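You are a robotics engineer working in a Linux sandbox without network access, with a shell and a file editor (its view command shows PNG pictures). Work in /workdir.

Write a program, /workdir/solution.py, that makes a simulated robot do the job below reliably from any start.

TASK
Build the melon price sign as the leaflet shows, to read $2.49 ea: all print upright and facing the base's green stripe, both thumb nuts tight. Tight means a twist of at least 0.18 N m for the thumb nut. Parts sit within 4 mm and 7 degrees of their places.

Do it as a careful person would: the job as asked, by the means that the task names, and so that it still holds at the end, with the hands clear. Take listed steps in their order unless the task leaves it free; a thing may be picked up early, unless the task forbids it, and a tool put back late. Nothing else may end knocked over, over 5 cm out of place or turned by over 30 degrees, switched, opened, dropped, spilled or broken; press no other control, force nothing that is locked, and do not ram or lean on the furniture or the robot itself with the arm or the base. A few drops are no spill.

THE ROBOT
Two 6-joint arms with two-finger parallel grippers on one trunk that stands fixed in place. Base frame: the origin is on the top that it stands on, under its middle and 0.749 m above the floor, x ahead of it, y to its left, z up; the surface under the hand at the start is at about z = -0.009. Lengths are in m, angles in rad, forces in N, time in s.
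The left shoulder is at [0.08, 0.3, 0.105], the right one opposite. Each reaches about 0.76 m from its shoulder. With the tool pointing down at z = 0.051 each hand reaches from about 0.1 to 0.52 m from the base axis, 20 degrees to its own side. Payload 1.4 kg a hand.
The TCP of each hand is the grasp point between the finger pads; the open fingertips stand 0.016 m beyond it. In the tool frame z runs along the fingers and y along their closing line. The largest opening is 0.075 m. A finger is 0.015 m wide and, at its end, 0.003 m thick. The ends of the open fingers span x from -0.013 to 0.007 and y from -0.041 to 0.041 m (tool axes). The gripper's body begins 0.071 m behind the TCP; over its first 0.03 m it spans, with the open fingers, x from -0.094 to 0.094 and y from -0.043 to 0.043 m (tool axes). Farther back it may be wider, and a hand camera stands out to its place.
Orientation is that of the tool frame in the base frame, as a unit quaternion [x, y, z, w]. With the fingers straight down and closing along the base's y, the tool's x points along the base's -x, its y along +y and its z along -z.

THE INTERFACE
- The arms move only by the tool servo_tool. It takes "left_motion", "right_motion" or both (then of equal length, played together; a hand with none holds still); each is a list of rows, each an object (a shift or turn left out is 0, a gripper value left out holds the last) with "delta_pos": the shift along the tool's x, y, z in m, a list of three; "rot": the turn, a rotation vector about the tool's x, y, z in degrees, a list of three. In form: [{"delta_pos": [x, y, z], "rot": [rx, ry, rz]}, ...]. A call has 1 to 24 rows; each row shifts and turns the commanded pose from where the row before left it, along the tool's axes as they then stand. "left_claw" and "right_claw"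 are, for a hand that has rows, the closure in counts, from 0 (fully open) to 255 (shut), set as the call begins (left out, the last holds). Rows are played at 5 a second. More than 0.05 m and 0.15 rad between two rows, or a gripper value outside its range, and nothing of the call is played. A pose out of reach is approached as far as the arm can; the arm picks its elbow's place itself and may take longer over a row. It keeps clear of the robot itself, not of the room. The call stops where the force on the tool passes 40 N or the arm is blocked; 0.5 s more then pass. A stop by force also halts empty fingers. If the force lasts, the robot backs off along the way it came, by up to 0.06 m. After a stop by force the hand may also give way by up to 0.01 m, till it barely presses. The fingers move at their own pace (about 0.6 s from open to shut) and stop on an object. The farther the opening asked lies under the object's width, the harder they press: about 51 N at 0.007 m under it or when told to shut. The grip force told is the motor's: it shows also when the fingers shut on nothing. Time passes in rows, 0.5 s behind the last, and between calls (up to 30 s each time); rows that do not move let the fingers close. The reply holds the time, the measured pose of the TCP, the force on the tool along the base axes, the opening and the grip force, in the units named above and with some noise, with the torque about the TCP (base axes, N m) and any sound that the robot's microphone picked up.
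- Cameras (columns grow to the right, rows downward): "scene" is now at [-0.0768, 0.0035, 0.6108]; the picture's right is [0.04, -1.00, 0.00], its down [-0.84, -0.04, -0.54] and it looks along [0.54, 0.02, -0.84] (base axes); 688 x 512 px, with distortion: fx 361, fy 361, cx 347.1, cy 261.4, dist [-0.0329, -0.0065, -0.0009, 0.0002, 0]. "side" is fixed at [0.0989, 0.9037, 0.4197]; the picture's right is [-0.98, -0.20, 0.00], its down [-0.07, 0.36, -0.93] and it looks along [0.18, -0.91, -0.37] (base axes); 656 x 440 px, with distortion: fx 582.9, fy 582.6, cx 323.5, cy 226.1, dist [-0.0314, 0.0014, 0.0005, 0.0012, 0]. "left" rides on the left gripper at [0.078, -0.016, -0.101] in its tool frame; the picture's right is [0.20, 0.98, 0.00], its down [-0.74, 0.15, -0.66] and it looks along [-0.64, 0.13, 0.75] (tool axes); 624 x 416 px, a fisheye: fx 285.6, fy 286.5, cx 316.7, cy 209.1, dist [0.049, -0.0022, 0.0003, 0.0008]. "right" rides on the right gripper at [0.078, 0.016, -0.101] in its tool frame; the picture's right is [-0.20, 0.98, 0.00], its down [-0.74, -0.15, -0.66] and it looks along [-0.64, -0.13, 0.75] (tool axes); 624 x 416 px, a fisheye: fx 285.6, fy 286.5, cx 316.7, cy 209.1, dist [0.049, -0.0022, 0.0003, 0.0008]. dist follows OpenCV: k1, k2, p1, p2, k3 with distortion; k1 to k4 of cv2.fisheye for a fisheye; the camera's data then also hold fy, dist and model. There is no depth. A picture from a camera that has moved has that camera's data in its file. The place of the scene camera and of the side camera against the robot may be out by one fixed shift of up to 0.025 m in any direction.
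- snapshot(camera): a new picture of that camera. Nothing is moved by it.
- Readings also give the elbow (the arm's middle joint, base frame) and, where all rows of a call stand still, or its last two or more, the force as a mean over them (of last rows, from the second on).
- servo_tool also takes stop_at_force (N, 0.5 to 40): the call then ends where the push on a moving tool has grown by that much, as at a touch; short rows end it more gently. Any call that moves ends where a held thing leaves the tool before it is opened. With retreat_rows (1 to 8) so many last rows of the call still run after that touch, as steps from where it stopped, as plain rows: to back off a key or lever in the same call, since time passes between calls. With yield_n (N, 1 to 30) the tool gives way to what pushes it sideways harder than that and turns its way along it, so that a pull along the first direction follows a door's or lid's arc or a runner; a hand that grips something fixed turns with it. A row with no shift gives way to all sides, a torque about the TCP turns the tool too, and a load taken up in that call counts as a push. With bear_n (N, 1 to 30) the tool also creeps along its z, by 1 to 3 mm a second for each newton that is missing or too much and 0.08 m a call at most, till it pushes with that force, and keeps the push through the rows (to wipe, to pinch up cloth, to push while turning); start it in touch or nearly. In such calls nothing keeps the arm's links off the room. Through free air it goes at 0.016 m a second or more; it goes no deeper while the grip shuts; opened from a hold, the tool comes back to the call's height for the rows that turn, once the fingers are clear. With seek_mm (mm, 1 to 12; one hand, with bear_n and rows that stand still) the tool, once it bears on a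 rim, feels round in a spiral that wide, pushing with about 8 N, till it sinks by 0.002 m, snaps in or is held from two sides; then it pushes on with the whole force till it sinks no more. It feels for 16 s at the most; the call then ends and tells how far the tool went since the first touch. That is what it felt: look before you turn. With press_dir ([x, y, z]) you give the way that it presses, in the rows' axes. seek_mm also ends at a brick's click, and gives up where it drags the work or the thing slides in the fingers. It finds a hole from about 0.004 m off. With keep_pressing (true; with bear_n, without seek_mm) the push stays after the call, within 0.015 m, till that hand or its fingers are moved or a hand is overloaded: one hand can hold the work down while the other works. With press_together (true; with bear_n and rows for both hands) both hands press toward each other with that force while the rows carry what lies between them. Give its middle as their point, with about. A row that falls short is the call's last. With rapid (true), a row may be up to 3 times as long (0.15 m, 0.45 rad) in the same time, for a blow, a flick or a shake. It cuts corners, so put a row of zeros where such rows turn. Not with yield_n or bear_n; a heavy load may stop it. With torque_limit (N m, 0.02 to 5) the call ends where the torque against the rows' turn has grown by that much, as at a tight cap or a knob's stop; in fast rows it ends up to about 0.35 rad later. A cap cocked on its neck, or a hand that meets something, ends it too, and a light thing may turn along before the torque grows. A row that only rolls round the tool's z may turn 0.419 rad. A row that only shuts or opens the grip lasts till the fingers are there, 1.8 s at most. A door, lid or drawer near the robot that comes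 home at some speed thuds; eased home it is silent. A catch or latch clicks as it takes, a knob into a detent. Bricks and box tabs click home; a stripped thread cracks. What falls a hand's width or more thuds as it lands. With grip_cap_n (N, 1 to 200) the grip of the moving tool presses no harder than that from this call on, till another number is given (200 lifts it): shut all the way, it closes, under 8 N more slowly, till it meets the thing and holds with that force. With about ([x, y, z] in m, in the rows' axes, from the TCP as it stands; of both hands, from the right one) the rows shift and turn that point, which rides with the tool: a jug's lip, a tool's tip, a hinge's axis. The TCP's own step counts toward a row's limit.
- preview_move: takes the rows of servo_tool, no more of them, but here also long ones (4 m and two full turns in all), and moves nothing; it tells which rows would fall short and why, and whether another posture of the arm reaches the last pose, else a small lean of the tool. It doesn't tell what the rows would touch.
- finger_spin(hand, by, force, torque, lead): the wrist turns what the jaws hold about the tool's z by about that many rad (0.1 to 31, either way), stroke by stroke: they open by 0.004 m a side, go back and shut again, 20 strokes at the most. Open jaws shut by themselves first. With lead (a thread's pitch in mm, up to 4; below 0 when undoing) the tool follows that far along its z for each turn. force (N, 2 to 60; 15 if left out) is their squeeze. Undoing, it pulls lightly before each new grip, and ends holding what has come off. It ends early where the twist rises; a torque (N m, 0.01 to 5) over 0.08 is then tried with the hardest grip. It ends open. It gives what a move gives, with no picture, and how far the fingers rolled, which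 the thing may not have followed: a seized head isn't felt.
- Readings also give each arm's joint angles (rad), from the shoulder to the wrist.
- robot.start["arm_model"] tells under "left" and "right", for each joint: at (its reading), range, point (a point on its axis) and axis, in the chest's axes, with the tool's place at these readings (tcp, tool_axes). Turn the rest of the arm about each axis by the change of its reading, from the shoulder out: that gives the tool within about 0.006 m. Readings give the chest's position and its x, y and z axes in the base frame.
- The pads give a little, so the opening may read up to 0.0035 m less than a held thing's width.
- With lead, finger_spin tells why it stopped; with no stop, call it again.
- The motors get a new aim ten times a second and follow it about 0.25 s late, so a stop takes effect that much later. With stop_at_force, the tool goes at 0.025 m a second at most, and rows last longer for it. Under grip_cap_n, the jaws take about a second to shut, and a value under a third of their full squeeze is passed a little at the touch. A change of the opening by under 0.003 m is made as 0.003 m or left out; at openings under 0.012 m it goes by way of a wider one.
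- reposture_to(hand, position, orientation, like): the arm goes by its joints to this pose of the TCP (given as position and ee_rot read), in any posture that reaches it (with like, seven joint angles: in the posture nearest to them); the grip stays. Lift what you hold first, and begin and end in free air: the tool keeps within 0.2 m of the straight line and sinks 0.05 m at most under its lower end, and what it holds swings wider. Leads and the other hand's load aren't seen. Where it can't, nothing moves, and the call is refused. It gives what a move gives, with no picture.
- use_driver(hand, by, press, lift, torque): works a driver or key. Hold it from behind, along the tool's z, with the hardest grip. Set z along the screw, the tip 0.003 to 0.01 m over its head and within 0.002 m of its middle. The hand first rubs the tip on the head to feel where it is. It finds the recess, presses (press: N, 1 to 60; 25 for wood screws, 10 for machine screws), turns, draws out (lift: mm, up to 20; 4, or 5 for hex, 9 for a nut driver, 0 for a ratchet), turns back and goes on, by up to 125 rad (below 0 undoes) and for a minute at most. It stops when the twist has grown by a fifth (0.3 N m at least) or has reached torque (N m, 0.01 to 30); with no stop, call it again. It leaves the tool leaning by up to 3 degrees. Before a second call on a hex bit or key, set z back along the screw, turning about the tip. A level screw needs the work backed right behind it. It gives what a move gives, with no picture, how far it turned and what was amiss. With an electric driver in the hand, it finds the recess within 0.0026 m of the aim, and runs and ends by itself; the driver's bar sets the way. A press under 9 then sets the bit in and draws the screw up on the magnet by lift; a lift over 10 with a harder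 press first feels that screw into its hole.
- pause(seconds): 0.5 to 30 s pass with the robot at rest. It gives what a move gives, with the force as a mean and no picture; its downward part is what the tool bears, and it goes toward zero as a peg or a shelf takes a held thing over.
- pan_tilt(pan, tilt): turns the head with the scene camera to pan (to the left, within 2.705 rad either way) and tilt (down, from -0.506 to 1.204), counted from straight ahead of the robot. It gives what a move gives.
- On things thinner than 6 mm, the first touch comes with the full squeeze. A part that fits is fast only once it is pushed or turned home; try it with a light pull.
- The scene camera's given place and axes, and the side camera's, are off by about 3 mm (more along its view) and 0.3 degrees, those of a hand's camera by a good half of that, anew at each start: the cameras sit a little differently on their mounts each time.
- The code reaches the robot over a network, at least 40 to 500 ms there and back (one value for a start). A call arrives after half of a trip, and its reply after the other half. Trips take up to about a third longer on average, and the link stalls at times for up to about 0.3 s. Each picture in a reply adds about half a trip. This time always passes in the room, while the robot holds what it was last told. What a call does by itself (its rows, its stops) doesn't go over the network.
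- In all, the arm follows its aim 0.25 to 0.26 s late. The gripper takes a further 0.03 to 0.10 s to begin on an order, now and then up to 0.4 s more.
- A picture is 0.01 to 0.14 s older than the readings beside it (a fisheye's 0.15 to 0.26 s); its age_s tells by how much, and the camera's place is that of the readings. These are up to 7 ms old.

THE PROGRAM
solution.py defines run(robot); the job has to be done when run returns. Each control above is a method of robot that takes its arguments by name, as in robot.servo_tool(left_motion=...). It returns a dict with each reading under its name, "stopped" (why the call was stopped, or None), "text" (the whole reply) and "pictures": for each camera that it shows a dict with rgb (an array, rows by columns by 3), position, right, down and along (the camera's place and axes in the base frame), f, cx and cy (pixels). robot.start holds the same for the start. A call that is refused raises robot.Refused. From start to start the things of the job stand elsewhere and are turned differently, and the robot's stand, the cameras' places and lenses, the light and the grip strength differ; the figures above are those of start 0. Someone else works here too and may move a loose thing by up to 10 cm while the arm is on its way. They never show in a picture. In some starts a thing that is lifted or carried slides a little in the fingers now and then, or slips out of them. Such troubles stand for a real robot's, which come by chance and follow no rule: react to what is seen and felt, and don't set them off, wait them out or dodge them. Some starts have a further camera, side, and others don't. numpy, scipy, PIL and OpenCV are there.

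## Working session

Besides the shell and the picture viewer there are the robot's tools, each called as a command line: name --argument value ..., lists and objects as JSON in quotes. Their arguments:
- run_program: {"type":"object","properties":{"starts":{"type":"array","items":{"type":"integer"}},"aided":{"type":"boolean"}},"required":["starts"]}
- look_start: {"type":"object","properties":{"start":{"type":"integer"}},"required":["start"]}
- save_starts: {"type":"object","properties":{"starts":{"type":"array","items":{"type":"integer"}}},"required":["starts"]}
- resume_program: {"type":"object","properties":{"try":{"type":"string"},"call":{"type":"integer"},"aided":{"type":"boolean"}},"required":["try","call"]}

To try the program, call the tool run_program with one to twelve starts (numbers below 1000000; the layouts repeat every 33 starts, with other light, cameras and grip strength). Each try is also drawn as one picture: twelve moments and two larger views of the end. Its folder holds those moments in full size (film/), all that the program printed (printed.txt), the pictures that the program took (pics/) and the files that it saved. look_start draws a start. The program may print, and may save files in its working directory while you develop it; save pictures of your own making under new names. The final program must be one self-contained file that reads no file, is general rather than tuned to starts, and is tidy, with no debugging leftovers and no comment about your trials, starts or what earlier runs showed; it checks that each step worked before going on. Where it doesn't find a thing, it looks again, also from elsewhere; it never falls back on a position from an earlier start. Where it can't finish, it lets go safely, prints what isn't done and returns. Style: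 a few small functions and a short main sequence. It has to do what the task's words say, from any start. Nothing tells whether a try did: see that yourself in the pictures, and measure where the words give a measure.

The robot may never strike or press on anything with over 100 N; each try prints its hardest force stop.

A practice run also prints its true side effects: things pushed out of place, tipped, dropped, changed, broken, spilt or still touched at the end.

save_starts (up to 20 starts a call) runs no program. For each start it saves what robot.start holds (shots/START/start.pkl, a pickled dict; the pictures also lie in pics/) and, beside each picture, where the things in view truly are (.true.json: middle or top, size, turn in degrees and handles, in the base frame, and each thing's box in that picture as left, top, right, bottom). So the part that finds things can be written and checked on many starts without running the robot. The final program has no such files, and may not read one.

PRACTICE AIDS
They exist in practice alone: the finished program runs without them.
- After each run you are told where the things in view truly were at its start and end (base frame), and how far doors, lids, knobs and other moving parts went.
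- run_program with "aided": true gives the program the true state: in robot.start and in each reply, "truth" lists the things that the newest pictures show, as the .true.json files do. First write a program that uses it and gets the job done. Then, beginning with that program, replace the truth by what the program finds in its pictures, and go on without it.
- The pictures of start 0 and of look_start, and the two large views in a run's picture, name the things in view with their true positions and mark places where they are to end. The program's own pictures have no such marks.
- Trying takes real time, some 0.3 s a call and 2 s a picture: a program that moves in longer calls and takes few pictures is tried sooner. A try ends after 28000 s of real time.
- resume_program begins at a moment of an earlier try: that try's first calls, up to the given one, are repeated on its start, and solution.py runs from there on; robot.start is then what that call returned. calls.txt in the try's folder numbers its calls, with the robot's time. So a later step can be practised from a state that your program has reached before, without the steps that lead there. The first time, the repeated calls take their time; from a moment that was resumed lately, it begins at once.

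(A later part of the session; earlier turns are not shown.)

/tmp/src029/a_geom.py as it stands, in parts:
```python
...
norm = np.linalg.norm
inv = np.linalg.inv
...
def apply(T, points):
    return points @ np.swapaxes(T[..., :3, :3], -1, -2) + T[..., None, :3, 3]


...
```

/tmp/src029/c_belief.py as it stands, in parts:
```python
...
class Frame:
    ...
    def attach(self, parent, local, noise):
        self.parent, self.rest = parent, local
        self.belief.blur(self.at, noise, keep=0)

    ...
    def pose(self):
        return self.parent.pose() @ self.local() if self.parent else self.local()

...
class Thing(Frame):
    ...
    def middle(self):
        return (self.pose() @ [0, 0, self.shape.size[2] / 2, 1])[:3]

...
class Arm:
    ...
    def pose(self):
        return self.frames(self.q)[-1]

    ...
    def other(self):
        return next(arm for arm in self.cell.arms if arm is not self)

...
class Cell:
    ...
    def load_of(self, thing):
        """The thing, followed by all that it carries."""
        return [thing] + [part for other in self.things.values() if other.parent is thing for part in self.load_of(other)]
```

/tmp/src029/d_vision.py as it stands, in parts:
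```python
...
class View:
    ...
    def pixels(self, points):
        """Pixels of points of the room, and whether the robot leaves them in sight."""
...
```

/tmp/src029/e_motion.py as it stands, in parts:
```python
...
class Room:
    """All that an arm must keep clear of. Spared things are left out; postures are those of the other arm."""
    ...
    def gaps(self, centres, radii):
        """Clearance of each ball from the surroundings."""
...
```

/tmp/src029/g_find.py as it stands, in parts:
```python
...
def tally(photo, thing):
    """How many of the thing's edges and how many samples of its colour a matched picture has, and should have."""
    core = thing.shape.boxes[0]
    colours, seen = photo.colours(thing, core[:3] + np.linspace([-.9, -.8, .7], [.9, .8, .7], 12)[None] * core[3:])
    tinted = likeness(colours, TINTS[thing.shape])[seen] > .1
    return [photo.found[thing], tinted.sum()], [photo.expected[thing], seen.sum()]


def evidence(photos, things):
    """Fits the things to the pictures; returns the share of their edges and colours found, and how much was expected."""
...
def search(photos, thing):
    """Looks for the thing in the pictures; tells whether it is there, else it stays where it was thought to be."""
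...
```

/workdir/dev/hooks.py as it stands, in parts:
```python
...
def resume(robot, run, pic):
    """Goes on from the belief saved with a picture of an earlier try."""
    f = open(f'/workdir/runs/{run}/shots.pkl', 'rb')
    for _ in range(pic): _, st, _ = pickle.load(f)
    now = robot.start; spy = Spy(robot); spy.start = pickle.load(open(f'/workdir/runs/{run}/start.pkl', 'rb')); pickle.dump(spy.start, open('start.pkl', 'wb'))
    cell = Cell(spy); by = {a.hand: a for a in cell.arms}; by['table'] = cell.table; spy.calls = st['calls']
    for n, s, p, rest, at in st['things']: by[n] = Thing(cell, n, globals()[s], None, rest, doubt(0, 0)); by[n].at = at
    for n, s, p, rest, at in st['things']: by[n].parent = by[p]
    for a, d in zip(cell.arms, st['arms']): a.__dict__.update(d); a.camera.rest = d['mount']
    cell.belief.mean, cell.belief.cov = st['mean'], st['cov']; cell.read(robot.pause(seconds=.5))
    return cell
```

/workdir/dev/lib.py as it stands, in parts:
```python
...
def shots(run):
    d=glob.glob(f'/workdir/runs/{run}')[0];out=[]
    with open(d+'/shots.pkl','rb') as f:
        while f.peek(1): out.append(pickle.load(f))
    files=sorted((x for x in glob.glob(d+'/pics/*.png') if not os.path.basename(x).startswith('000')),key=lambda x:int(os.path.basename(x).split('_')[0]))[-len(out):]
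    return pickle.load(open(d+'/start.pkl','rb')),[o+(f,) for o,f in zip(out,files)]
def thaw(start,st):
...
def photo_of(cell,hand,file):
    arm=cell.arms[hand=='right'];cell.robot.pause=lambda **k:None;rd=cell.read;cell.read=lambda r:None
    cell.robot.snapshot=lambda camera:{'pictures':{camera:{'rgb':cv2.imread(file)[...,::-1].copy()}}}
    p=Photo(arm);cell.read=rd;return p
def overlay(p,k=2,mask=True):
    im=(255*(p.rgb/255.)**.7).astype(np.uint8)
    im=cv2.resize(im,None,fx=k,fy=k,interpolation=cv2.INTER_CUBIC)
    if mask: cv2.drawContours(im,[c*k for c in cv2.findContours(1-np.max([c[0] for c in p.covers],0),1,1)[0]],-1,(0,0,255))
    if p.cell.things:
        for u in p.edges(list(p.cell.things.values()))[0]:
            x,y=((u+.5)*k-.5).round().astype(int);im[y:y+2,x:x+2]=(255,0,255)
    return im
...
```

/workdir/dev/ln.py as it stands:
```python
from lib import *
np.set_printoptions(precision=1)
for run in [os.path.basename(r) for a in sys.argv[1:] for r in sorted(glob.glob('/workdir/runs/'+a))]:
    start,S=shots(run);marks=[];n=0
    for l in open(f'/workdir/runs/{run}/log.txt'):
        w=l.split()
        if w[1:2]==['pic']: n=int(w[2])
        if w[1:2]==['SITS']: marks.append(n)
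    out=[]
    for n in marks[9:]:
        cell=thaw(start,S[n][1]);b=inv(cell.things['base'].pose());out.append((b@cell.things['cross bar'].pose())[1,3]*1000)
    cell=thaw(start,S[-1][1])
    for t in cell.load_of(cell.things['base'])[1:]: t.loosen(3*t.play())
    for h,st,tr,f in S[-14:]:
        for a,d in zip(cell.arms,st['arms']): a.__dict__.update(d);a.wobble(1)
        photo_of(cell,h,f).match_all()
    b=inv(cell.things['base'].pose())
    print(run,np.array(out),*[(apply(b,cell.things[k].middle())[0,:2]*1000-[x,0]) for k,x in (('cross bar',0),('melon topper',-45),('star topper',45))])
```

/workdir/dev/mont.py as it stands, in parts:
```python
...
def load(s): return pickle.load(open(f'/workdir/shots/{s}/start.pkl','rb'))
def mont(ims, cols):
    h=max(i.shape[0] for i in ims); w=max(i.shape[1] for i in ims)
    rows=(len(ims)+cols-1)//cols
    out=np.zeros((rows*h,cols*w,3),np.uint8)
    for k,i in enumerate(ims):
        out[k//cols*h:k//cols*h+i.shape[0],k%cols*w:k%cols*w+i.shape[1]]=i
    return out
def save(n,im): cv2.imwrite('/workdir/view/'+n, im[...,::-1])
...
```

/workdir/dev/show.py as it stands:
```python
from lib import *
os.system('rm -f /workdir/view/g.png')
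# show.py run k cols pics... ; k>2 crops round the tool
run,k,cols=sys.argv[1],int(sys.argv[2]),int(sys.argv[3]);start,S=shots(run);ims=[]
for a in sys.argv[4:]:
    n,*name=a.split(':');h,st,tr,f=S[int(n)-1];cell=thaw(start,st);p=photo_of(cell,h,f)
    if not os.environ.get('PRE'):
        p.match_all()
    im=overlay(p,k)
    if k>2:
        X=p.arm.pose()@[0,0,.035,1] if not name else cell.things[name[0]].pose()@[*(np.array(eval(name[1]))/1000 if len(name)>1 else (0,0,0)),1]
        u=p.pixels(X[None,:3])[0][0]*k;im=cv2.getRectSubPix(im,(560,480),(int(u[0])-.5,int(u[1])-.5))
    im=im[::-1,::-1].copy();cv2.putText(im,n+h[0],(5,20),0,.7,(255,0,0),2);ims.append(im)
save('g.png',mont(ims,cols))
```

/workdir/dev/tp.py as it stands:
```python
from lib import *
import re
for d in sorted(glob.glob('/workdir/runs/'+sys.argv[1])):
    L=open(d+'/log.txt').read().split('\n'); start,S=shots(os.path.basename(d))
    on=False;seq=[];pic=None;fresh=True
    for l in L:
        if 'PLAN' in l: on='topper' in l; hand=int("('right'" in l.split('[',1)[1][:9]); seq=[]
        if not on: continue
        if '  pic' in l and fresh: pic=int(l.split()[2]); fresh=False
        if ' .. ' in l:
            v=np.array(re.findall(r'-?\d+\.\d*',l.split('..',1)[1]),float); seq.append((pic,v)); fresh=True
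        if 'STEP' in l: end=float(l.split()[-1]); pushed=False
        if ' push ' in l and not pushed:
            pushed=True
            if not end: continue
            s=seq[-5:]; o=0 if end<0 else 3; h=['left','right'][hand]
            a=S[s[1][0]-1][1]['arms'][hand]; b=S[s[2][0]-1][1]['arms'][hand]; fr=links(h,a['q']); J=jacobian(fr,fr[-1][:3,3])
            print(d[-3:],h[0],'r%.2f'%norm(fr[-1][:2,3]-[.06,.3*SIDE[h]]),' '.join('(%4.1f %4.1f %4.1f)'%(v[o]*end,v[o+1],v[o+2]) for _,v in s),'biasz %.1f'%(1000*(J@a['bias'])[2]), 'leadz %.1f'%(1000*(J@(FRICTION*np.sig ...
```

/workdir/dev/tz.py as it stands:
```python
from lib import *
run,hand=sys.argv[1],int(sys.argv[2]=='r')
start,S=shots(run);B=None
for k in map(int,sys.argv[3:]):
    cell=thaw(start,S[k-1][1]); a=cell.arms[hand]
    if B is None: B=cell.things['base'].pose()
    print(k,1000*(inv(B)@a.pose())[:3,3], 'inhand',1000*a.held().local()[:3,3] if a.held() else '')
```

View /workdir/view/g.png

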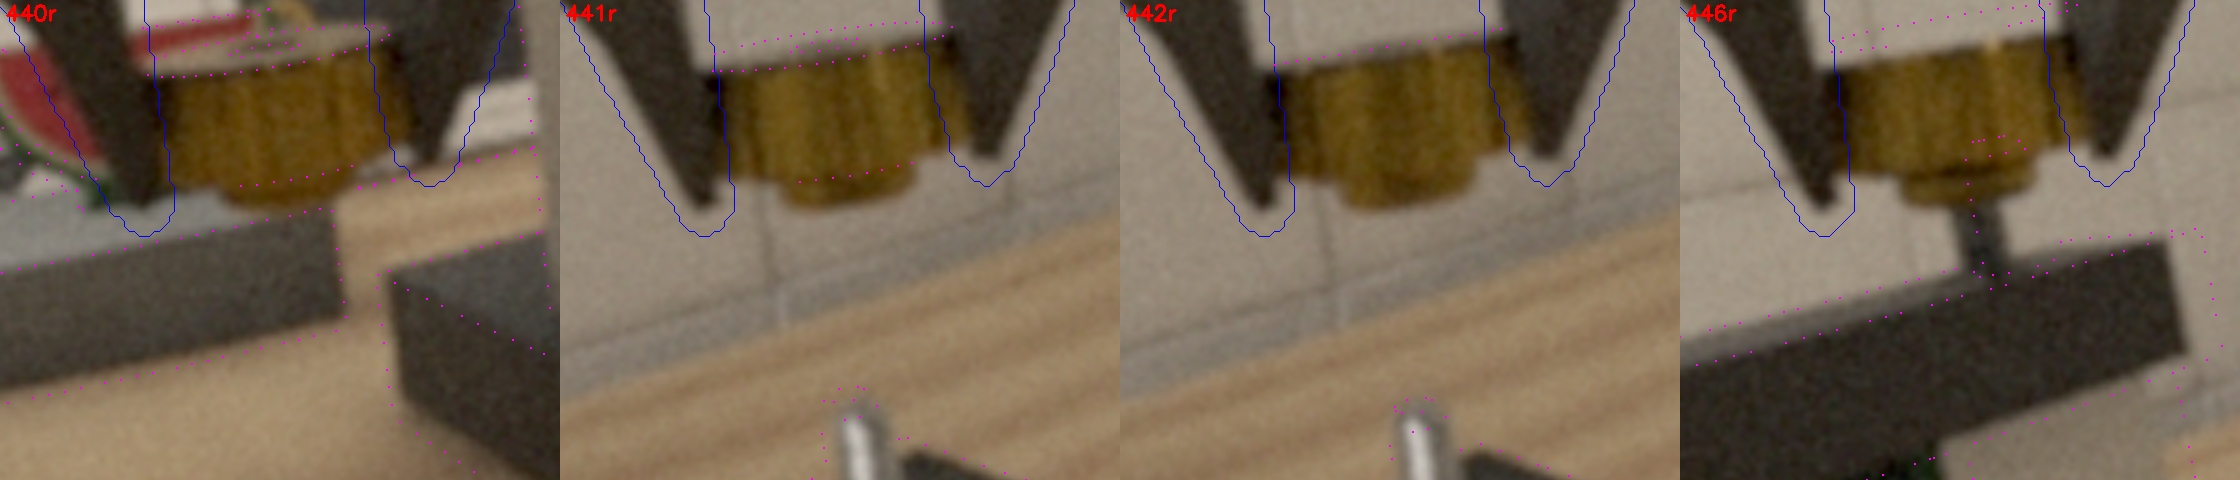

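```bash
cd /workdir/dev; cat > nh.py <<'E'
from lib import *
# cache of pictures with a held nut
out=[]
for d in sorted(glob.glob('/workdir/runs/02[689]_*')):
    start,S=shots(os.path.basename(d)); n=0;last=None
    for k,(h,st,tr,f) in enumerate(S):
        held=[t for t in st['things'] if t[1]=='NUT' and t[2] in ('left','right')]
        if not held: n=0; continue
        if held[0][2]==h:
            n+=1
            if n in (1,2,4): out.append((os.path.basename(d),k+1,n,h,st,f,held[0][0]))
pickle.dump(out,open('/tmp/nh.pkl','wb')); print(len(out))
E
python nh.py; cat > nh2.py <<'E'
from lib import *
D=pickle.load(open('/tmp/nh.pkl','rb')); ims=[]
for run,k,n,h,st,f,name in D:
    if n!=2: continue
    cell=thaw(pickle.load(open(f'/workdir/runs/{run}/start.pkl','rb')),st); p=photo_of(cell,h,f); nut=cell.things[name]
    (a,c),(b,s)=tally(p,nut)
    eye=apply(inv(nut.pose()),p.eye)[0]-[0,0,.015]; el=np.degrees(np.arcsin(eye[2]/norm(eye)))
    u=p.pixels(nut.middle()[None])[0][0]*3; im=cv2.getRectSubPix(overlay(p,3,False),(190,160),(int(u[0])-.5,int(u[1])-.5))[::-1,::-1].copy()
    cv2.putText(im,'%s %d e%d %d/%d'%(run[-3:],k,el,c,s),(2,12),0,.45,(255,0,0),1); ims.append((el,im))
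save('g.png',mont([i for _,i in sorted(ims,key=first)][:50],10))
E
python nh2.py
```

```text
205
```

View /workdir/view/g.png

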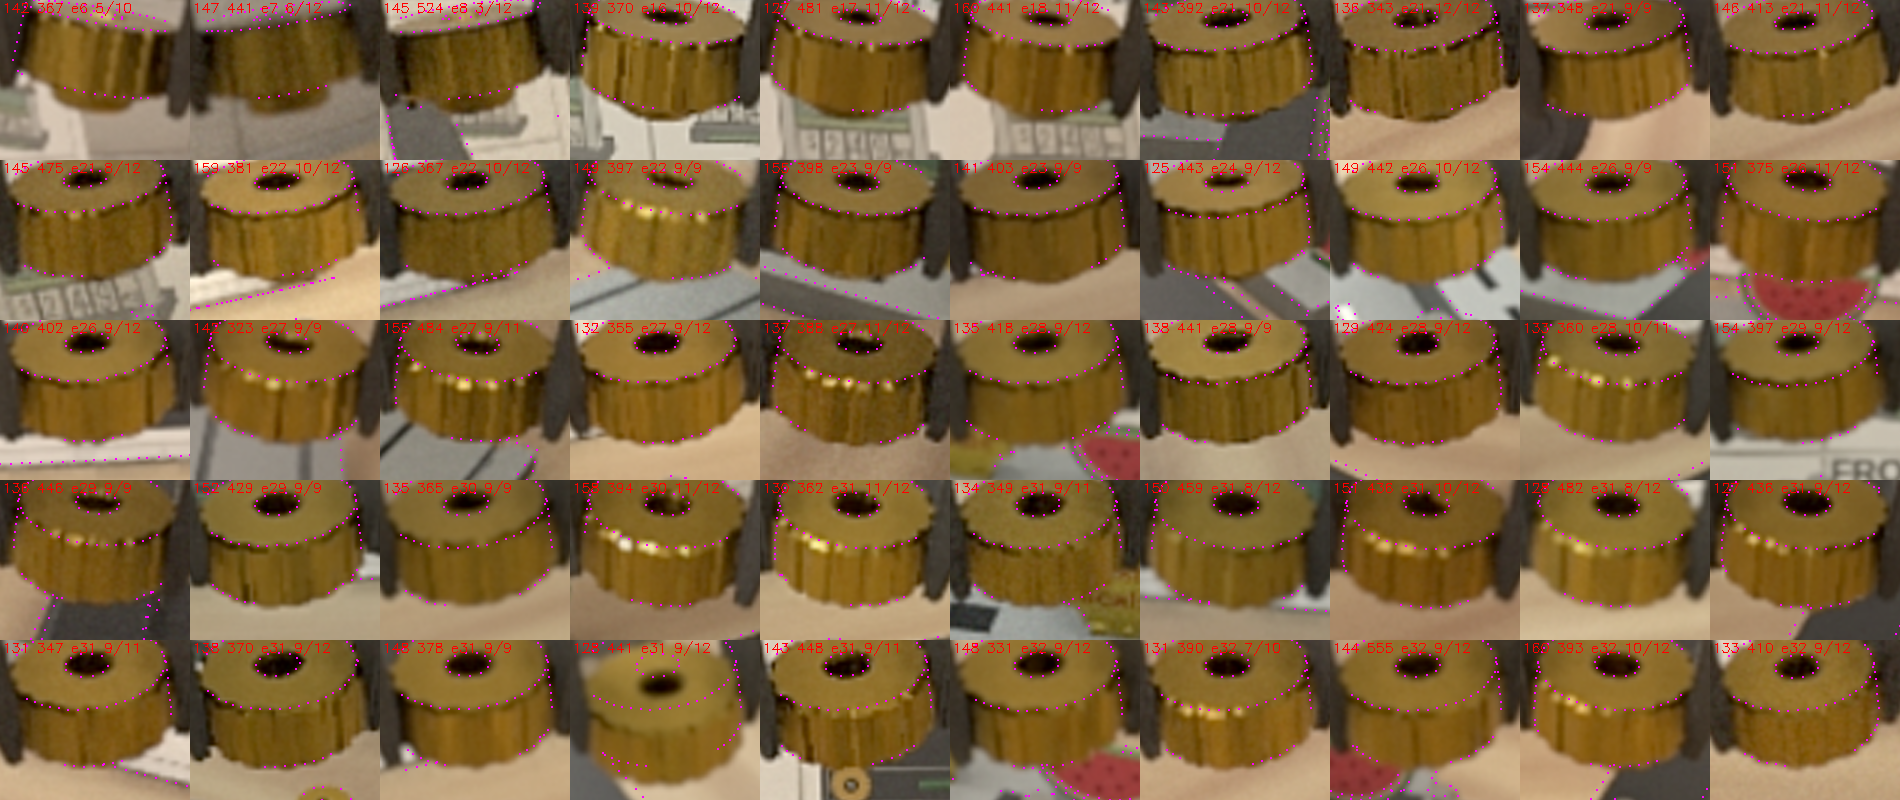

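```bash
cd /workdir/dev; ../lk 029_start158 "PLAN nut 1" "no grasp" nut2 | grep -v " \.\. \|STROKE\|GRIP" | tail -30; cat > pl.py <<'E'
from lib import *
start,S=shots(sys.argv[1]); 
for k in map(int,sys.argv[3:]):
    cell=thaw(start,S[k-1][1]); part=cell.things[sys.argv[2]]
    print(k,part.pose()[:3].round(3).tolist())
E
python pl.py 029_start158 "nut 2" 30 380 400 420 0
```

```text
1352 stopped in row 4 (left hand): the held thing left the tool; the commanded pose is now the measured one
1354 SETBACK stopped in row 4 (left hand): the held thing left the tool; the commanded pose is now the measured one
1428 choose base 2 [79.2 79.1 0. ]
1428 choose tile holder 3 [91.8 91.6 0. ]
1428 choose post holder 7 [88.3 87.8 0. ]
1428 choose panel holder 3 [92.9 92.5 92.5 0. ]
1428 choose leaflet 7 [79.6 72.7 70.7 68. 61.6 0. ]
1428 choose nut 2 3 [86.1 0. ]
1428 choose nut 1 34 [70.4 68.9 68.4 66.8 66.8 66.8]
385l 1473 moved nut 1 [4.8 19. 4.3 19. ] [0.9 -1.3 3.7 -143.9 -1.1 9.2]
386l 1483 moved nut 1 [3.4 9.7 2.7 10.6] [1.8 -2.9 1.7 8.9 -179. -12.4]
387r 388r 1495 choose nut 1 20 [192.4 192.2 191.9 191.8 190.6 190.1]
1495 PLAN nut 1 call 1311 [('left', [0.0, 0.013], -20)] 4.25
1495 PLAN nut 1 call 1311 [('left', [0.0, 0.013], -20)] 4.44
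1495 PLAN nut 1 call 1311 [('left', [0.0, 0.013], -20)] 4.37
393l 1543 PLAN nut 1 call 1337 [('left', [0.0, 0.009], -22)] 2.50
1569 STEP 0
1600 SITS [0.1 -0.1 -7.2] [0.1 -0.1 -7.2]
1853 STOP stopped in row 18 (left hand): the torque grew by the amount asked; the commanded pose is now the measured one
1853 stopped in row 18 (left hand): the torque grew by the amount asked; the commanded pose is now the measured one
1861 twists [0. 8. 22. 39. 41.]
1876 twists [0. 0. 18. 39. 36. 38. 41.]
1952 choose base 3 [78.6 78.6 0. ]
1952 choose tile holder 5 [91.7 91.7 0. ]
1952 choose post holder 7 [88. 87.8 0. ]
1952 choose panel holder 3 [92.1 92.1 91.9 0. ]
1952 choose leaflet 7 [79.9 77.2 62. 61.6 0. ]
1952 choose nut 2 45 [90.5 68.9 67.5 67.5 66.3 65.1]
1952 INSPECT [100. 87. 91. 86.8 85.8 87.4 87.6 99.2 98.8 80.3 93.9]
1952 SETBACK no grasp for the nut 2
30 [[-0.685, -0.728, -0.0, 0.097], [0.728, -0.685, -0.0, 0.042], [-0.0, -0.0, 1.0, -0.003]]
380 [[-0.711, -0.703, 0.0, 0.096], [0.703, -0.711, -0.0, 0.041], [0.0, -0.0, 1.0, -0.005]]
400 [[0.998, -0.066, -0.0, 0.096], [0.066, 0.998, -0.0, 0.04], [0.0, 0.0, 1.0, -0.005]]
420 [[0.998, -0.066, -0.0, 0.096], [0.066, 0.998, -0.0, 0.04], [0.0, 0.0, 1.0, -0.005]]
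0 [[-0.038, 0.999, -0.001, 0.302], [-0.999, -0.038, -0.0, 0.122], [-0.0, 0.001, 1.0, 0.158]]
```

```bash
cd /workdir; ./ed <<'E'
@@ g span
    outcomes, room = [(0, before)]
==
        belief.mean, belief.cov = before[2:]
==
    outcomes = [(0, before)]
    for guess in guesses:
        thing.attach(*guess)
        share, count = evidence(sorted(photos, key=lambda photo: norm(photo.eye - thing.middle()))[:8], cell.load_of(thing))
        if share > least and has_room(thing):
            score = share + .04 * (thing.parent is not cell.table) + detail * np.log(count)
            outcomes.append((score, (*guess[:2], belief.mean, belief.cov)))
@@ g sub
def choose(photos, thing
==
def has_room(thing):
    """Whether the thing's place is not taken by its twin or, on the table, by anything else."""
    cell, middle = thing.cell, thing.middle()
    if thing.parent is cell.table:
        return Room(cell.arms[0], cell.load_of(thing), []).gaps(middle[None], 0)[0] > 0
    return sum(norm(other.middle() - middle) < .012 for other in cell.things.values() if other.shape is thing.shape) == 1


def choose(photos, thing
E
cd dev; python tp.py "029*"; grep -h LEAN ../runs/029_*/log.txt | awk '{printf "%s ", $3}'; echo; python ln.py "029*"
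```

```text
145 r r0.40 (-2.6  0.0 -3.7) (-1.6 -0.1 -8.2) (-0.7  0.1 -6.8) (-0.2  0.2 -7.9) ( 0.5 -0.2 -8.6) biasz 0.0 leadz -1.4
145 r r0.32 (-3.4 -0.0 -4.3) (-0.7  0.2 -6.6) (-0.6  0.5 -9.3) (-0.7  0.2 -9.2) ( 0.3  0.2 -8.9) biasz 0.4 leadz -0.8
146 r r0.13 (-2.7  3.8 -2.5) (-2.6  3.3 -3.1) (-2.5  2.8 -2.4) (-2.6  2.2 -1.5) (-2.7 -0.0 -1.1) biasz 0.3 leadz 0.8
146 l r0.49 (-3.1 -0.4 -3.2) (-0.7 -0.1 -6.1) ( 1.1 -0.9 -2.4) ( 0.4 -0.6 -6.4) ( 0.1 -0.6 -6.8) biasz 0.6 leadz -2.1
148 r r0.22 (-3.3  0.2 -3.3) (-1.3  0.2 -3.6) (-1.0  0.2 -3.4) (-0.8  0.0 -3.1) (-0.7 -0.0 -1.8) biasz -0.3 leadz -0.2
148 r r0.22 (-3.3  0.7 -3.1) (-1.0 -0.3 -5.6) (-0.5 -0.5 -5.7) (-0.2 -0.3 -6.0) ( 1.1  0.8 -6.7) biasz 0.0 leadz -0.2
148 l r0.52 (-3.4 -0.5 -0.2) (-4.6  0.1 -3.0) (-0.6  0.2 -5.9) ( 0.0  0.5 -5.5) ( 0.4  0.3 -8.0) biasz 0.8 leadz 2.4
149 r r0.26 (-3.4 -0.3 -4.8) (-1.5 -0.1 -7.3) (-0.9  0.1 -7.5) (-0.1  0.2 -6.0) ( 0.4  0.1 -6.9) biasz -1.3 leadz 0.3
149 l r0.31 (-2.9 -0.0 -4.5) (-3.1 -0.4 -6.6) (-2.8 -0.5 -7.2) ( 1.1  0.0 -9.6) ( 1.1 -0.1 -8.1) biasz 0.0 leadz -0.8
150 r r0.46 (-2.7  0.0 -5.4) (-1.9 -0.2 -7.9) (-1.5 -0.3 -8.1) (-0.6 -0.2 -8.4) ( 0.1 -0.3 -8.7) biasz -0.5 leadz 1.7
150 r r0.55 (-2.6 -0.6 -2.2) (-0.8 -0.3 -6.0) (-0.9 -0.3 -9.3) (-0.3 -0.2 -9.2) ( 0.3 -0.2 -9.2) biasz 0.0 leadz 2.6
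152 r r0.30 (-3.3  0.3 -4.5) (-0.9 -0.3 -5.1) (-0.8 -0.3 -7.9) (-0.6 -0.1 -8.0) (-0.5 -0.3 -8.1) biasz 1.3 leadz -0.7
152 r r0.24 (-3.2  0.5 -5.7) (-1.5  0.6 -7.0) (-1.2  1.0 -6.9) (-0.4  0.7 -7.8) ( 0.2  0.5 -8.7) biasz -1.2 leadz -0.3
153 r r0.22 (-2.6  0.2 -4.5) (-1.7  0.1 -5.9) (-0.9  0.1 -6.5) (-0.2 -0.0 -7.6) ( 0.4 -0.3 -8.1) biasz 0.8 leadz 0.8
153 l r0.50 (-4.5  0.3 -4.4) (-1.5 -0.1 -7.4) (-1.2  0.2 -7.3) (-1.2  0.4 -9.5) (-0.4  0.3 -7.7) biasz 1.4 leadz -2.2
154 r r0.27 (-2.9  0.4 -4.8) (-0.7 -0.2 -6.3) (-0.7 -0.1 -7.8) (-0.2 -0.1 -8.7) ( 0.8 -0.0 -8.2) biasz -0.1 leadz -0.5
154 l r0.52 (-1.3 -1.2 -0.9) (-3.3 -0.2 -2.2) (-2.6 -0.6 -3.5) ( 1.5 -0.2 -1.2) ( 0.8 -0.3 -8.9) biasz 1.8 leadz 2.1
159 l r0.48 (-3.7 -0.2 -3.1) (-1.1 -0.2 -7.2) (-0.2 -0.1 -3.8) (-0.2 -0.1 -6.7) ( 0.4  0.0 -7.6) biasz 1.2 leadz 5.4
159 r r0.17 (-3.4 -0.3 -3.4) (-1.3 -0.2 -7.0) (-1.1 -0.4 -9.0) (-0.6 -0.4 -8.9) (-0.6 -0.3 -8.8) biasz -1.1 leadz 0.4
160 l r0.43 (-2.6  0.8 -3.1) (-1.1  0.7 -5.8) (-0.6  0.6 -6.3) (-0.2  0.2 -6.5) ( 0.1  0.2 -7.1) biasz 0.4 leadz -1.6
160 l r0.33 (-2.9  0.5 -5.0) (-1.0  0.7 -5.7) (-0.8  0.5 -7.5) (-0.4  0.5 -8.2) ( 0.2  0.1 -7.7) biasz -0.1 leadz -0.9
-0.23 1.03 -3.59 -2.51 0.11 0.77 -0.31 0.07 0.51 0.82 -1.15 1.25 1.07 0.31 0.62 3.23 2.33 -0.74 0.93 -0.18 
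029_start145 [0.  0.4 0.3 0.2 0.4] [-1.1  0.7] [-1.  -0.1] [-1.2 -3. ]
029_start146 [ 0.5 -0.6 -0.4 -0.9 -1.4] [-0.7 -2.1] [-0.7 -3.7] [-1.  -4.9]
029_start147 [-0.   0.7] [-1.  -0.9] [-107.2  123. ] [-279.   128.6]
029_start148 [0.5 0.9 1.  0.4 0.5] [-1.7  1. ] [-1.6  0.2] [-1.8  0.8]
029_start149 [-0.6 -0.3 -0.1  0.1  0. ] [-0.9  0. ] [-0.8 -0.6] [-0.5  0.6]
029_start150 [0.2 0.9 0.1 1.  0.8] [0.9 0.9] [0.9 0.8] [1.  0.7]
029_start152 [ 0.2  0.1 -0.5 -0.4  0. ] [-0.4  0.5] [-1.  -0.9] [-0.5  1.2]
029_start153 [-0.1  0.7 -0.4 -0.1 -0.3] [-1.  -0.4] [-1.1 -2. ] [-0.7 -2.5]
029_start154 [-0.6  0.3  0.3  0.8  2.9] [-0.3  2.8] [0.3 2.8] [-0.5  1.8]
029_start158 [ 0.5 -0.2] [-1.1 -1.1] [-46.6 159.4] [-218.9  159.2]
029_start159 [0.7 0.5 0.8 1.8 0.1] [0.3 0.9] [0.3 0.4] [-0.2  1.1]
029_start160 [-0.1 -0.1  0.2  0.3 -0.1] [ 0.2 -0. ] [ 0.3 -1. ] [-0.6  3. ]
```

```bash
cd /workdir/dev; cat ln.py; cat > ln2.py <<'E'
from lib import *
import re
run=sys.argv[1]; start,S=shots(run); last=None
np.set_printoptions(precision=1)
def st(k):
    cell=thaw(start,S[min(k,len(S)-1)][1]); B=inv(cell.things['base'].pose()); bar=B@cell.things['cross bar'].pose()
    return np.array([(bar@[x,0,.006,1])[1] for x in (-.119,.119)]+[bar[2,3]-.148])*1000
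k=0
for l in open(f'/workdir/runs/{run}/log.txt'):
    if '  pic' in l: k=int(l.split()[2])
    if 'PLAN cross' in l: last=1
    if last and re.search('SITS|LEAN|STROKES|SETBACK|STEP|INSPECT',l) or (last and 'PLAN' in l and 'call' in l and l.split('call')[0][5:]!=last):
        if 'PLAN' in l: last=l.split('call')[0][5:]
        v=st(k)
        if abs(v[0])<20: print(k,l[5:28].strip(),v)
E
python ln2.py 029_start154; ../lk 029_start154 "^2[56].* LEAN" "SITS" topper
```

```text
from lib import *
np.set_printoptions(precision=1)
for run in [os.path.basename(r) for a in sys.argv[1:] for r in sorted(glob.glob('/workdir/runs/'+a))]:
    start,S=shots(run);marks=[];n=0
    for l in open(f'/workdir/runs/{run}/log.txt'):
        w=l.split()
        if w[1:2]==['pic']: n=int(w[2])
        if w[1:2]==['SITS']: marks.append(n)
    out=[]
    for n in marks[9:]:
        cell=thaw(start,S[n][1]);b=inv(cell.things['base'].pose());out.append((b@cell.things['cross bar'].pose())[1,3]*1000)
    cell=thaw(start,S[-1][1])
    for t in cell.load_of(cell.things['base'])[1:]: t.loosen(3*t.play())
    for h,st,tr,f in S[-14:]:
        for a,d in zip(cell.arms,st['arms']): a.__dict__.update(d);a.wobble(1)
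        photo_of(cell,h,f).match_all()
    b=inv(cell.things['base'].pose())
    print(run,np.array(out),*[(apply(b,cell.things[k].middle())[0,:2]*1000-[x,0]) for k,x in (('cross bar',0),('melon topper',-45),('star topper',45))])
358 PLAN cross bar call 119 [ 1.  -2.4 43.4]
363 STEP 1.00 [-0.9 -0.  30.2]
369 STEP -1.00 [-0.1 -0.1 20.2]
391 SITS [ -0.2   0.3 -24.5 [-1.1 -0.2 -0.2]
391 PLAN nut 1 call 1282 [( [-1.1 -0.2 -0.2]
401 STEP 0 [-0.7 -0.5 -0.1]
415 SITS [-0.5  0.1 -7.3] [ [ 0.8 -0.1 -0.3]
415 STROKES right 123.76 35 [ 0.8 -0.1 -0.3]
438 PLAN nut 2 call 1535 [( [ 0.1 -0.6 -0.2]
448 STEP 0 [ 0.7 -0.4 -0.2]
460 SITS [-0.1 -0.1 -7.3] [ [ 1.1 -0.6 -0.3]
460 STROKES right 123.76 15 [ 1.1 -0.6 -0.3]
483 PLAN star topper call 1 [ 1.2  0.7 -0.3]
493 STEP 1.00 [0.5 0.3 0. ]
513 LEAN 0.62 [ 0.8  0.3 -0. ]
515 SITS [ 0.1  0.5 -9.1] [ [ 1.1  0.4 -0. ]
515 PLAN melon topper call [ 1.1  0.4 -0. ]
525 STEP 1.00 [ 0.8  1.3 -0.1]
539 STEP 1.00 [1.  1.2 0. ]
553 LEAN 3.23 [2.  2.2 0. ]
555 SITS [ 0.5 -0.2 -9. ] [ [ 2.6  3.2 -0.1]
555 INSPECT [ 93.5  92.   9 [ 2.6  3.2 -0.1]
2594 LEAN 0.62
514r 515l 2601 .. [0.1 0.5 -9.1] [0.1 -0.4 -9. ] [1.9, 0.6, -0.5]
2601 SITS [0.1 0.5 -9.1] [0.1 -0.4 -9. ]
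```

```bash
cd /workdir/dev; ../lk 029_start154 "^27[0-9][0-9] STEP" "SITS" topper | tail -14; python tz.py 029_start154 l 540 542 544 546 548 550 552 554; python ln2.py 029_start146; python ln2.py 028_start142
```

```text
2700 STEP 1.00
540l 74/82 541r 24/40 2706 .. [-0.9 0.1 5.3] [-1.1 0.1 1.9] [1.8, -3.1, 0.8]
-0.13 542l 71/81 543r 19/41 2711 .. [-1. -1.2 2.5] [-1.3 -1.2 -0.9] [1.3, -1.7, 0.4]
-2.13 544l 72/80 545r 24/41 2716 .. [-3. -0.2 1.2] [-3.3 -0.2 -2.2] [2.6, -3.3, 1.3]
546l 71/78 547r 21/40 2721 .. [-2.3 -0.8 0.4] [-2.6 -0.6 -3.5] [4.5, -1.7, 3.1]
548l 73/80 549r 21/40 2727 .. [1.6 -0.1 1.1] [1.5 -0.2 -1.2] [-2.6, 3.1, -1.3]
550l 66/74 551r 22/32 2732 .. [0.8 -0.3 -8.6] [0.8 -0.3 -8.9] [-1.1, 2.4, -1.6]
-12.77 -16.77 552l 65/74 553r 18/32 2739 .. [0.8 -0.2 -8.7] [0.8 -0.2 -8.9] [-0.5, 0.7, 0.2]
2739 LEAN 3.23
554l 555r 2750 .. [0.5 -0.2 -9. ] [0.5 -0.2 -8.9] [0.6, -0.7, -2.6]
2750 SITS [0.5 -0.2 -9. ] [0.5 -0.2 -8.9]
540 [-39.38  -5.07 212.07] inhand [28.9  -0.03 39.05]
542 [-39.34  -6.44 207.98] inhand [29.15 -0.07 38.83]
544 [-41.42  -6.   207.16] inhand [29.26 -0.06 38.65]
546 [-39.95  -6.12 205.75] inhand [29.03 -0.06 38.95]
548 [-38.27  -4.72 206.78] inhand [29.22 -0.05 38.71]
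550 [-44.42  -5.12 199.24] inhand [29.37 -0.04 38.48]
552 [-44.11  -4.16 199.62] inhand [29.65 -0.08 38.31]
554 [-43.83 -39.62 227.96] inhand 
353 PLAN cross bar call 122 [-1.4  1.4 42.7]
358 STEP -1.00 [ 1.4  1.  32.7]
368 STEP 1.00 [ 1.8  1.9 21.6]
394 SITS [  1.9  -0.  -24.4 [ 1.1 -0.1 -0.4]
394 INSPECT [87.  83.6 81.6 [ 1.1 -0.1 -0.4]
394 PLAN nut 1 call 1383 [( [ 1.1 -0.1 -0.4]
417 STEP 0 [ 0.  -0.3 -0.2]
429 SITS [ 0.  -0.2 -7.2] [ [-0.5 -0.7 -0.2]
429 STROKES right 75.63 20. [-0.5 -0.7 -0.2]
464 PLAN nut 2 call 1697 [( [ 0.5 -0.1 -0.4]
474 STEP 0 [ 0.3 -0.6 -0.2]
488 SITS [-0.1  0.1 -7.4] [ [ 0.2 -1.  -0.6]
488 STROKES right 144.39 15 [ 0.2 -1.  -0.6]
509 PLAN melon topper call [ 1.   1.4 -0.2]
531 STEP -1.00 [ 1.1  0.9 -0.3]
573 SETBACK the melon toppe [-0.7  0.5 -0.6]
591 STEP -1.00 [-0.5  0.6 -0.3]
641 SETBACK the melon toppe [-4.5 -3.4  0. ]
659 STEP 0 [-2.4 -1.5 -0.2]
717 SETBACK the melon toppe [-4.4 -1.7 -0.3]
739 STEP -1.00 [-2.6 -1.5 -0.2]
753 SETBACK the melon toppe [-3.8 -2.2 -0.3]
775 STEP -1.00 [-2.6 -1.8 -0.2]
815 SETBACK the melon toppe [-4.7 -3.3 -0.4]
821 STEP 0 [-2.4 -0.9 -0.1]
835 LEAN -3.59 [-2.9 -0.8 -0.1]
837 SITS [-0.1 -0.  -9. ] [ [-2.8  0.8 -0.1]
837 INSPECT [81.2 75.2 81.2 [-2.8  0.8 -0.1]
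837 PLAN star topper call 3 [-2.8  0.8 -0.1]
872 STEP 1.00 [-1.5 -0.7 -0.2]
888 LEAN -2.51 [-1.7 -1.1 -0.3]
890 SITS [-0.4  0.2 -9.1] [ [-1.8 -1.1 -0.4]
890 INSPECT [74.1 78.6 79.3 [-1.8 -1.1 -0.4]
280 PLAN cross bar call 927 [-2. -3. 42.]
285 STEP -1.00 [ 0.1 -0.8 31. ]
293 STEP 1.00 [-0.  -0.3 18.8]
317 SITS [  0.4   0.3 -24.3 [-0.   0.8 -0.4]
317 PLAN nut 1 call 1028 [( [-0.   0.8 -0.4]
327 STEP 0 [ 0.   0.4 -0.1]
339 SITS [ 0.4 -0.1 -7.2] [ [-0.   0.3 -0.4]
339 STROKES right 130.63 20 [-0.   0.3 -0.4]
361 PLAN nut 2 call 1286 [( [-0.4  1.  -0.2]
371 STEP 0 [-0.5  0.2 -0.1]
385 SITS [-0.5 -0.3 -7.4] [ [-1.2  0.2 -0.3]
385 STROKES left 123.76 15. [-1.2  0.2 -0.3]
408 PLAN melon topper call [-0.4  0.6 -0. ]
430 STEP 1.00 [-0.8  0.2 -0.2]
452 SITS [-0.2 -0.4 -9. ] [ [-0.3  1.4 -0.3]
452 PLAN star topper call 1 [-0.3  1.4 -0.3]
474 STEP 1.00 [-0.4  0.3 -0. ]
494 SITS [ 0.4  0.2 -9.3] [ [-2.9 -1.8 -0.2]
494 INSPECT [78.8 81.9 83. [-2.9 -1.8 -0.2]
```

```bash
cd /workdir/dev; W=150 ../lk 029_start146 "PLAN melon" "SETBACK" ntopper | head -36; python show.py 029_start146 3 4 532 533 544 545
```

```text
3093 PLAN melon topper call 1944 [('right', [0.02, 0.034], 25), ('left', [0.0, 0.012], 180), ('right', [0.0, 0.042], -35)] 8.20
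510r 511r 512r 513r 3133 GRIP 3.20
514r 23/23 3138 PLAN melon topper call 1970 [('right', [0.02, 0.033], 25), ('left', [0.0, 0.012], 180), ('right', [0.0, 0.042], -35)] 3.94
515r 22/23 516l 27/33 517l 25/33 518l 27/35 519l 25/35 3178 GRIP 3.20
520l 14/17 3182 PLAN melon topper call 1996 [('left', [-0.001, 0.014], 178), ('right', [0.0, 0.042], -35)] 2.67
521l 14/16 522r 28/35 523r 28/35 524r 28/36 525r 29/36 3224 GRIP 62.30
526r 35/42 3229 PLAN melon topper call 2026 [('right', [-0.0, 0.042], -36)] 0.41
527r 33/42 3240 .. [-0.8 1. 20.2] [-0.8 0.8 20.4] [0.7, -1.1, 1.2]
528r 34/41 3253 moved melon topper [11.4 39.4 11.2 39.8] [-0.2 -3.7 -0.2 -111.6 3.1 -11.4]
529l 33/39 3253 .. [-1.2 -2.1 19.9] [-1.2 -2.9 20.1] [0.7, -0.6, 1.4]
530r 32/38 531l 30/36 3262 .. [1.5 3.1 8.6] [1. 3.4 13.5] [-0.4, 0.6, 0.9]
3262 STEP -1.00
532r 28/37 533l 26/36 3270 .. [2.4 2.1 2.1] [1.9 2.3 7.1] [-0.5, 0.2, 0.1]
534r 29/37 535l 27/36 3276 .. [2.8 0.1 3.8] [2.2 0. 9.1] [0.4, -0.5, 1.2]
1.00 536r 27/37 537l 25/36 3282 .. [2.2 1.3 0.7] [1.6 1.4 5.9] [0.1, -1.1, 1.6]
-1.00 538r 27/37 539l 25/36 3288 .. [3.7 0.7 0.1] [3.1 0.7 5.4] [0.7, -1.6, 1.7]
-3.00 540r 28/37 541l 25/36 3294 .. [3.8 1. -0. ] [3.2 1.1 5.3] [-0.4, -1.7, 1.6]
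-5.00 542r 29/37 543l 24/35 3300 .. [4. 1.1 -0.1] [3.4 1.3 5.3] [-1.3, -0.8, 4.3]
544r 31/37 545l 26/36 3308 .. [2.7 -0.5 3.5] [2.1 -0.4 8.6] [-0.2, 0.8, 0.6]
1.00 546r 29/37 547l 26/36 3314 .. [2.7 0.3 1.9] [2.1 0.2 7.2] [0.1, -1.0, 1.3]
-1.00 548r 27/37 549l 24/36 3320 .. [3.2 -0. -0.1] [2.7 0. 5.1] [-1.4, 1.2, 1.2]
-3.00 550r 28/37 551l 25/35 3325 .. [3.3 -0.4 -0. ] [2.7 -0.4 5.3] [-0.7, 0.6, 3.2]
-5.00 552r 29/37 553l 25/35 3331 .. [3.5 -0.1 0. ] [2.9 -0.1 5.3] [-1.9, -0.6, 3.8]
554r 29/37 555l 26/36 3337 .. [3.1 -0.3 1.2] [2.5 -0.4 6.3] [-0.7, -1.6, 0.5]
-0.84 556r 28/37 557l 25/36 3343 .. [2.7 -0.7 1. ] [2.2 -0.6 6.2] [-0.1, -0.1, 2.0]
-2.84 558r 27/37 559l 24/36 3349 .. [3.2 -0. 0.1] [2.6 -0. 5.3] [-1.1, 0.7, 0.8]
-4.84 560r 27/37 561l 24/36 3355 .. [3.2 0.1 0. ] [2.6 0.1 5.3] [0.3, 1.0, 3.3]
-6.84 562r 29/37 563l 25/36 3360 .. [3.3 0.1 -0. ] [2.7 0.1 5.4] [-1.6, 2.3, 4.3]
564r 30/37 565l 25/36 3366 .. [2.7 -0.3 2.5] [2.1 -0.6 7.7] [1.0, -1.7, 0.4]
0.48 566r 31/37 567l 25/36 3372 .. [3.3 0.2 3.2] [2.7 0.2 8.4] [0.5, -0.2, 2.8]
-1.52 568r 27/37 569l 25/36 3378 .. [2.4 1.3 0.6] [1.9 1.3 5.8] [0.4, 0.7, 2.2]
-3.52 570r 29/37 571l 25/36 3384 .. [2.1 0.6 -0. ] [1.6 0.5 5.1] [-0.6, -1.1, 3.6]
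-5.52 572r 29/37 573l 25/36 3390 .. [2.4 -0.2 -0. ] [1.9 -0.1 5.2] [-1.4, -0.5, 4.7]
3390 SETBACK the melon topper does not go in
```

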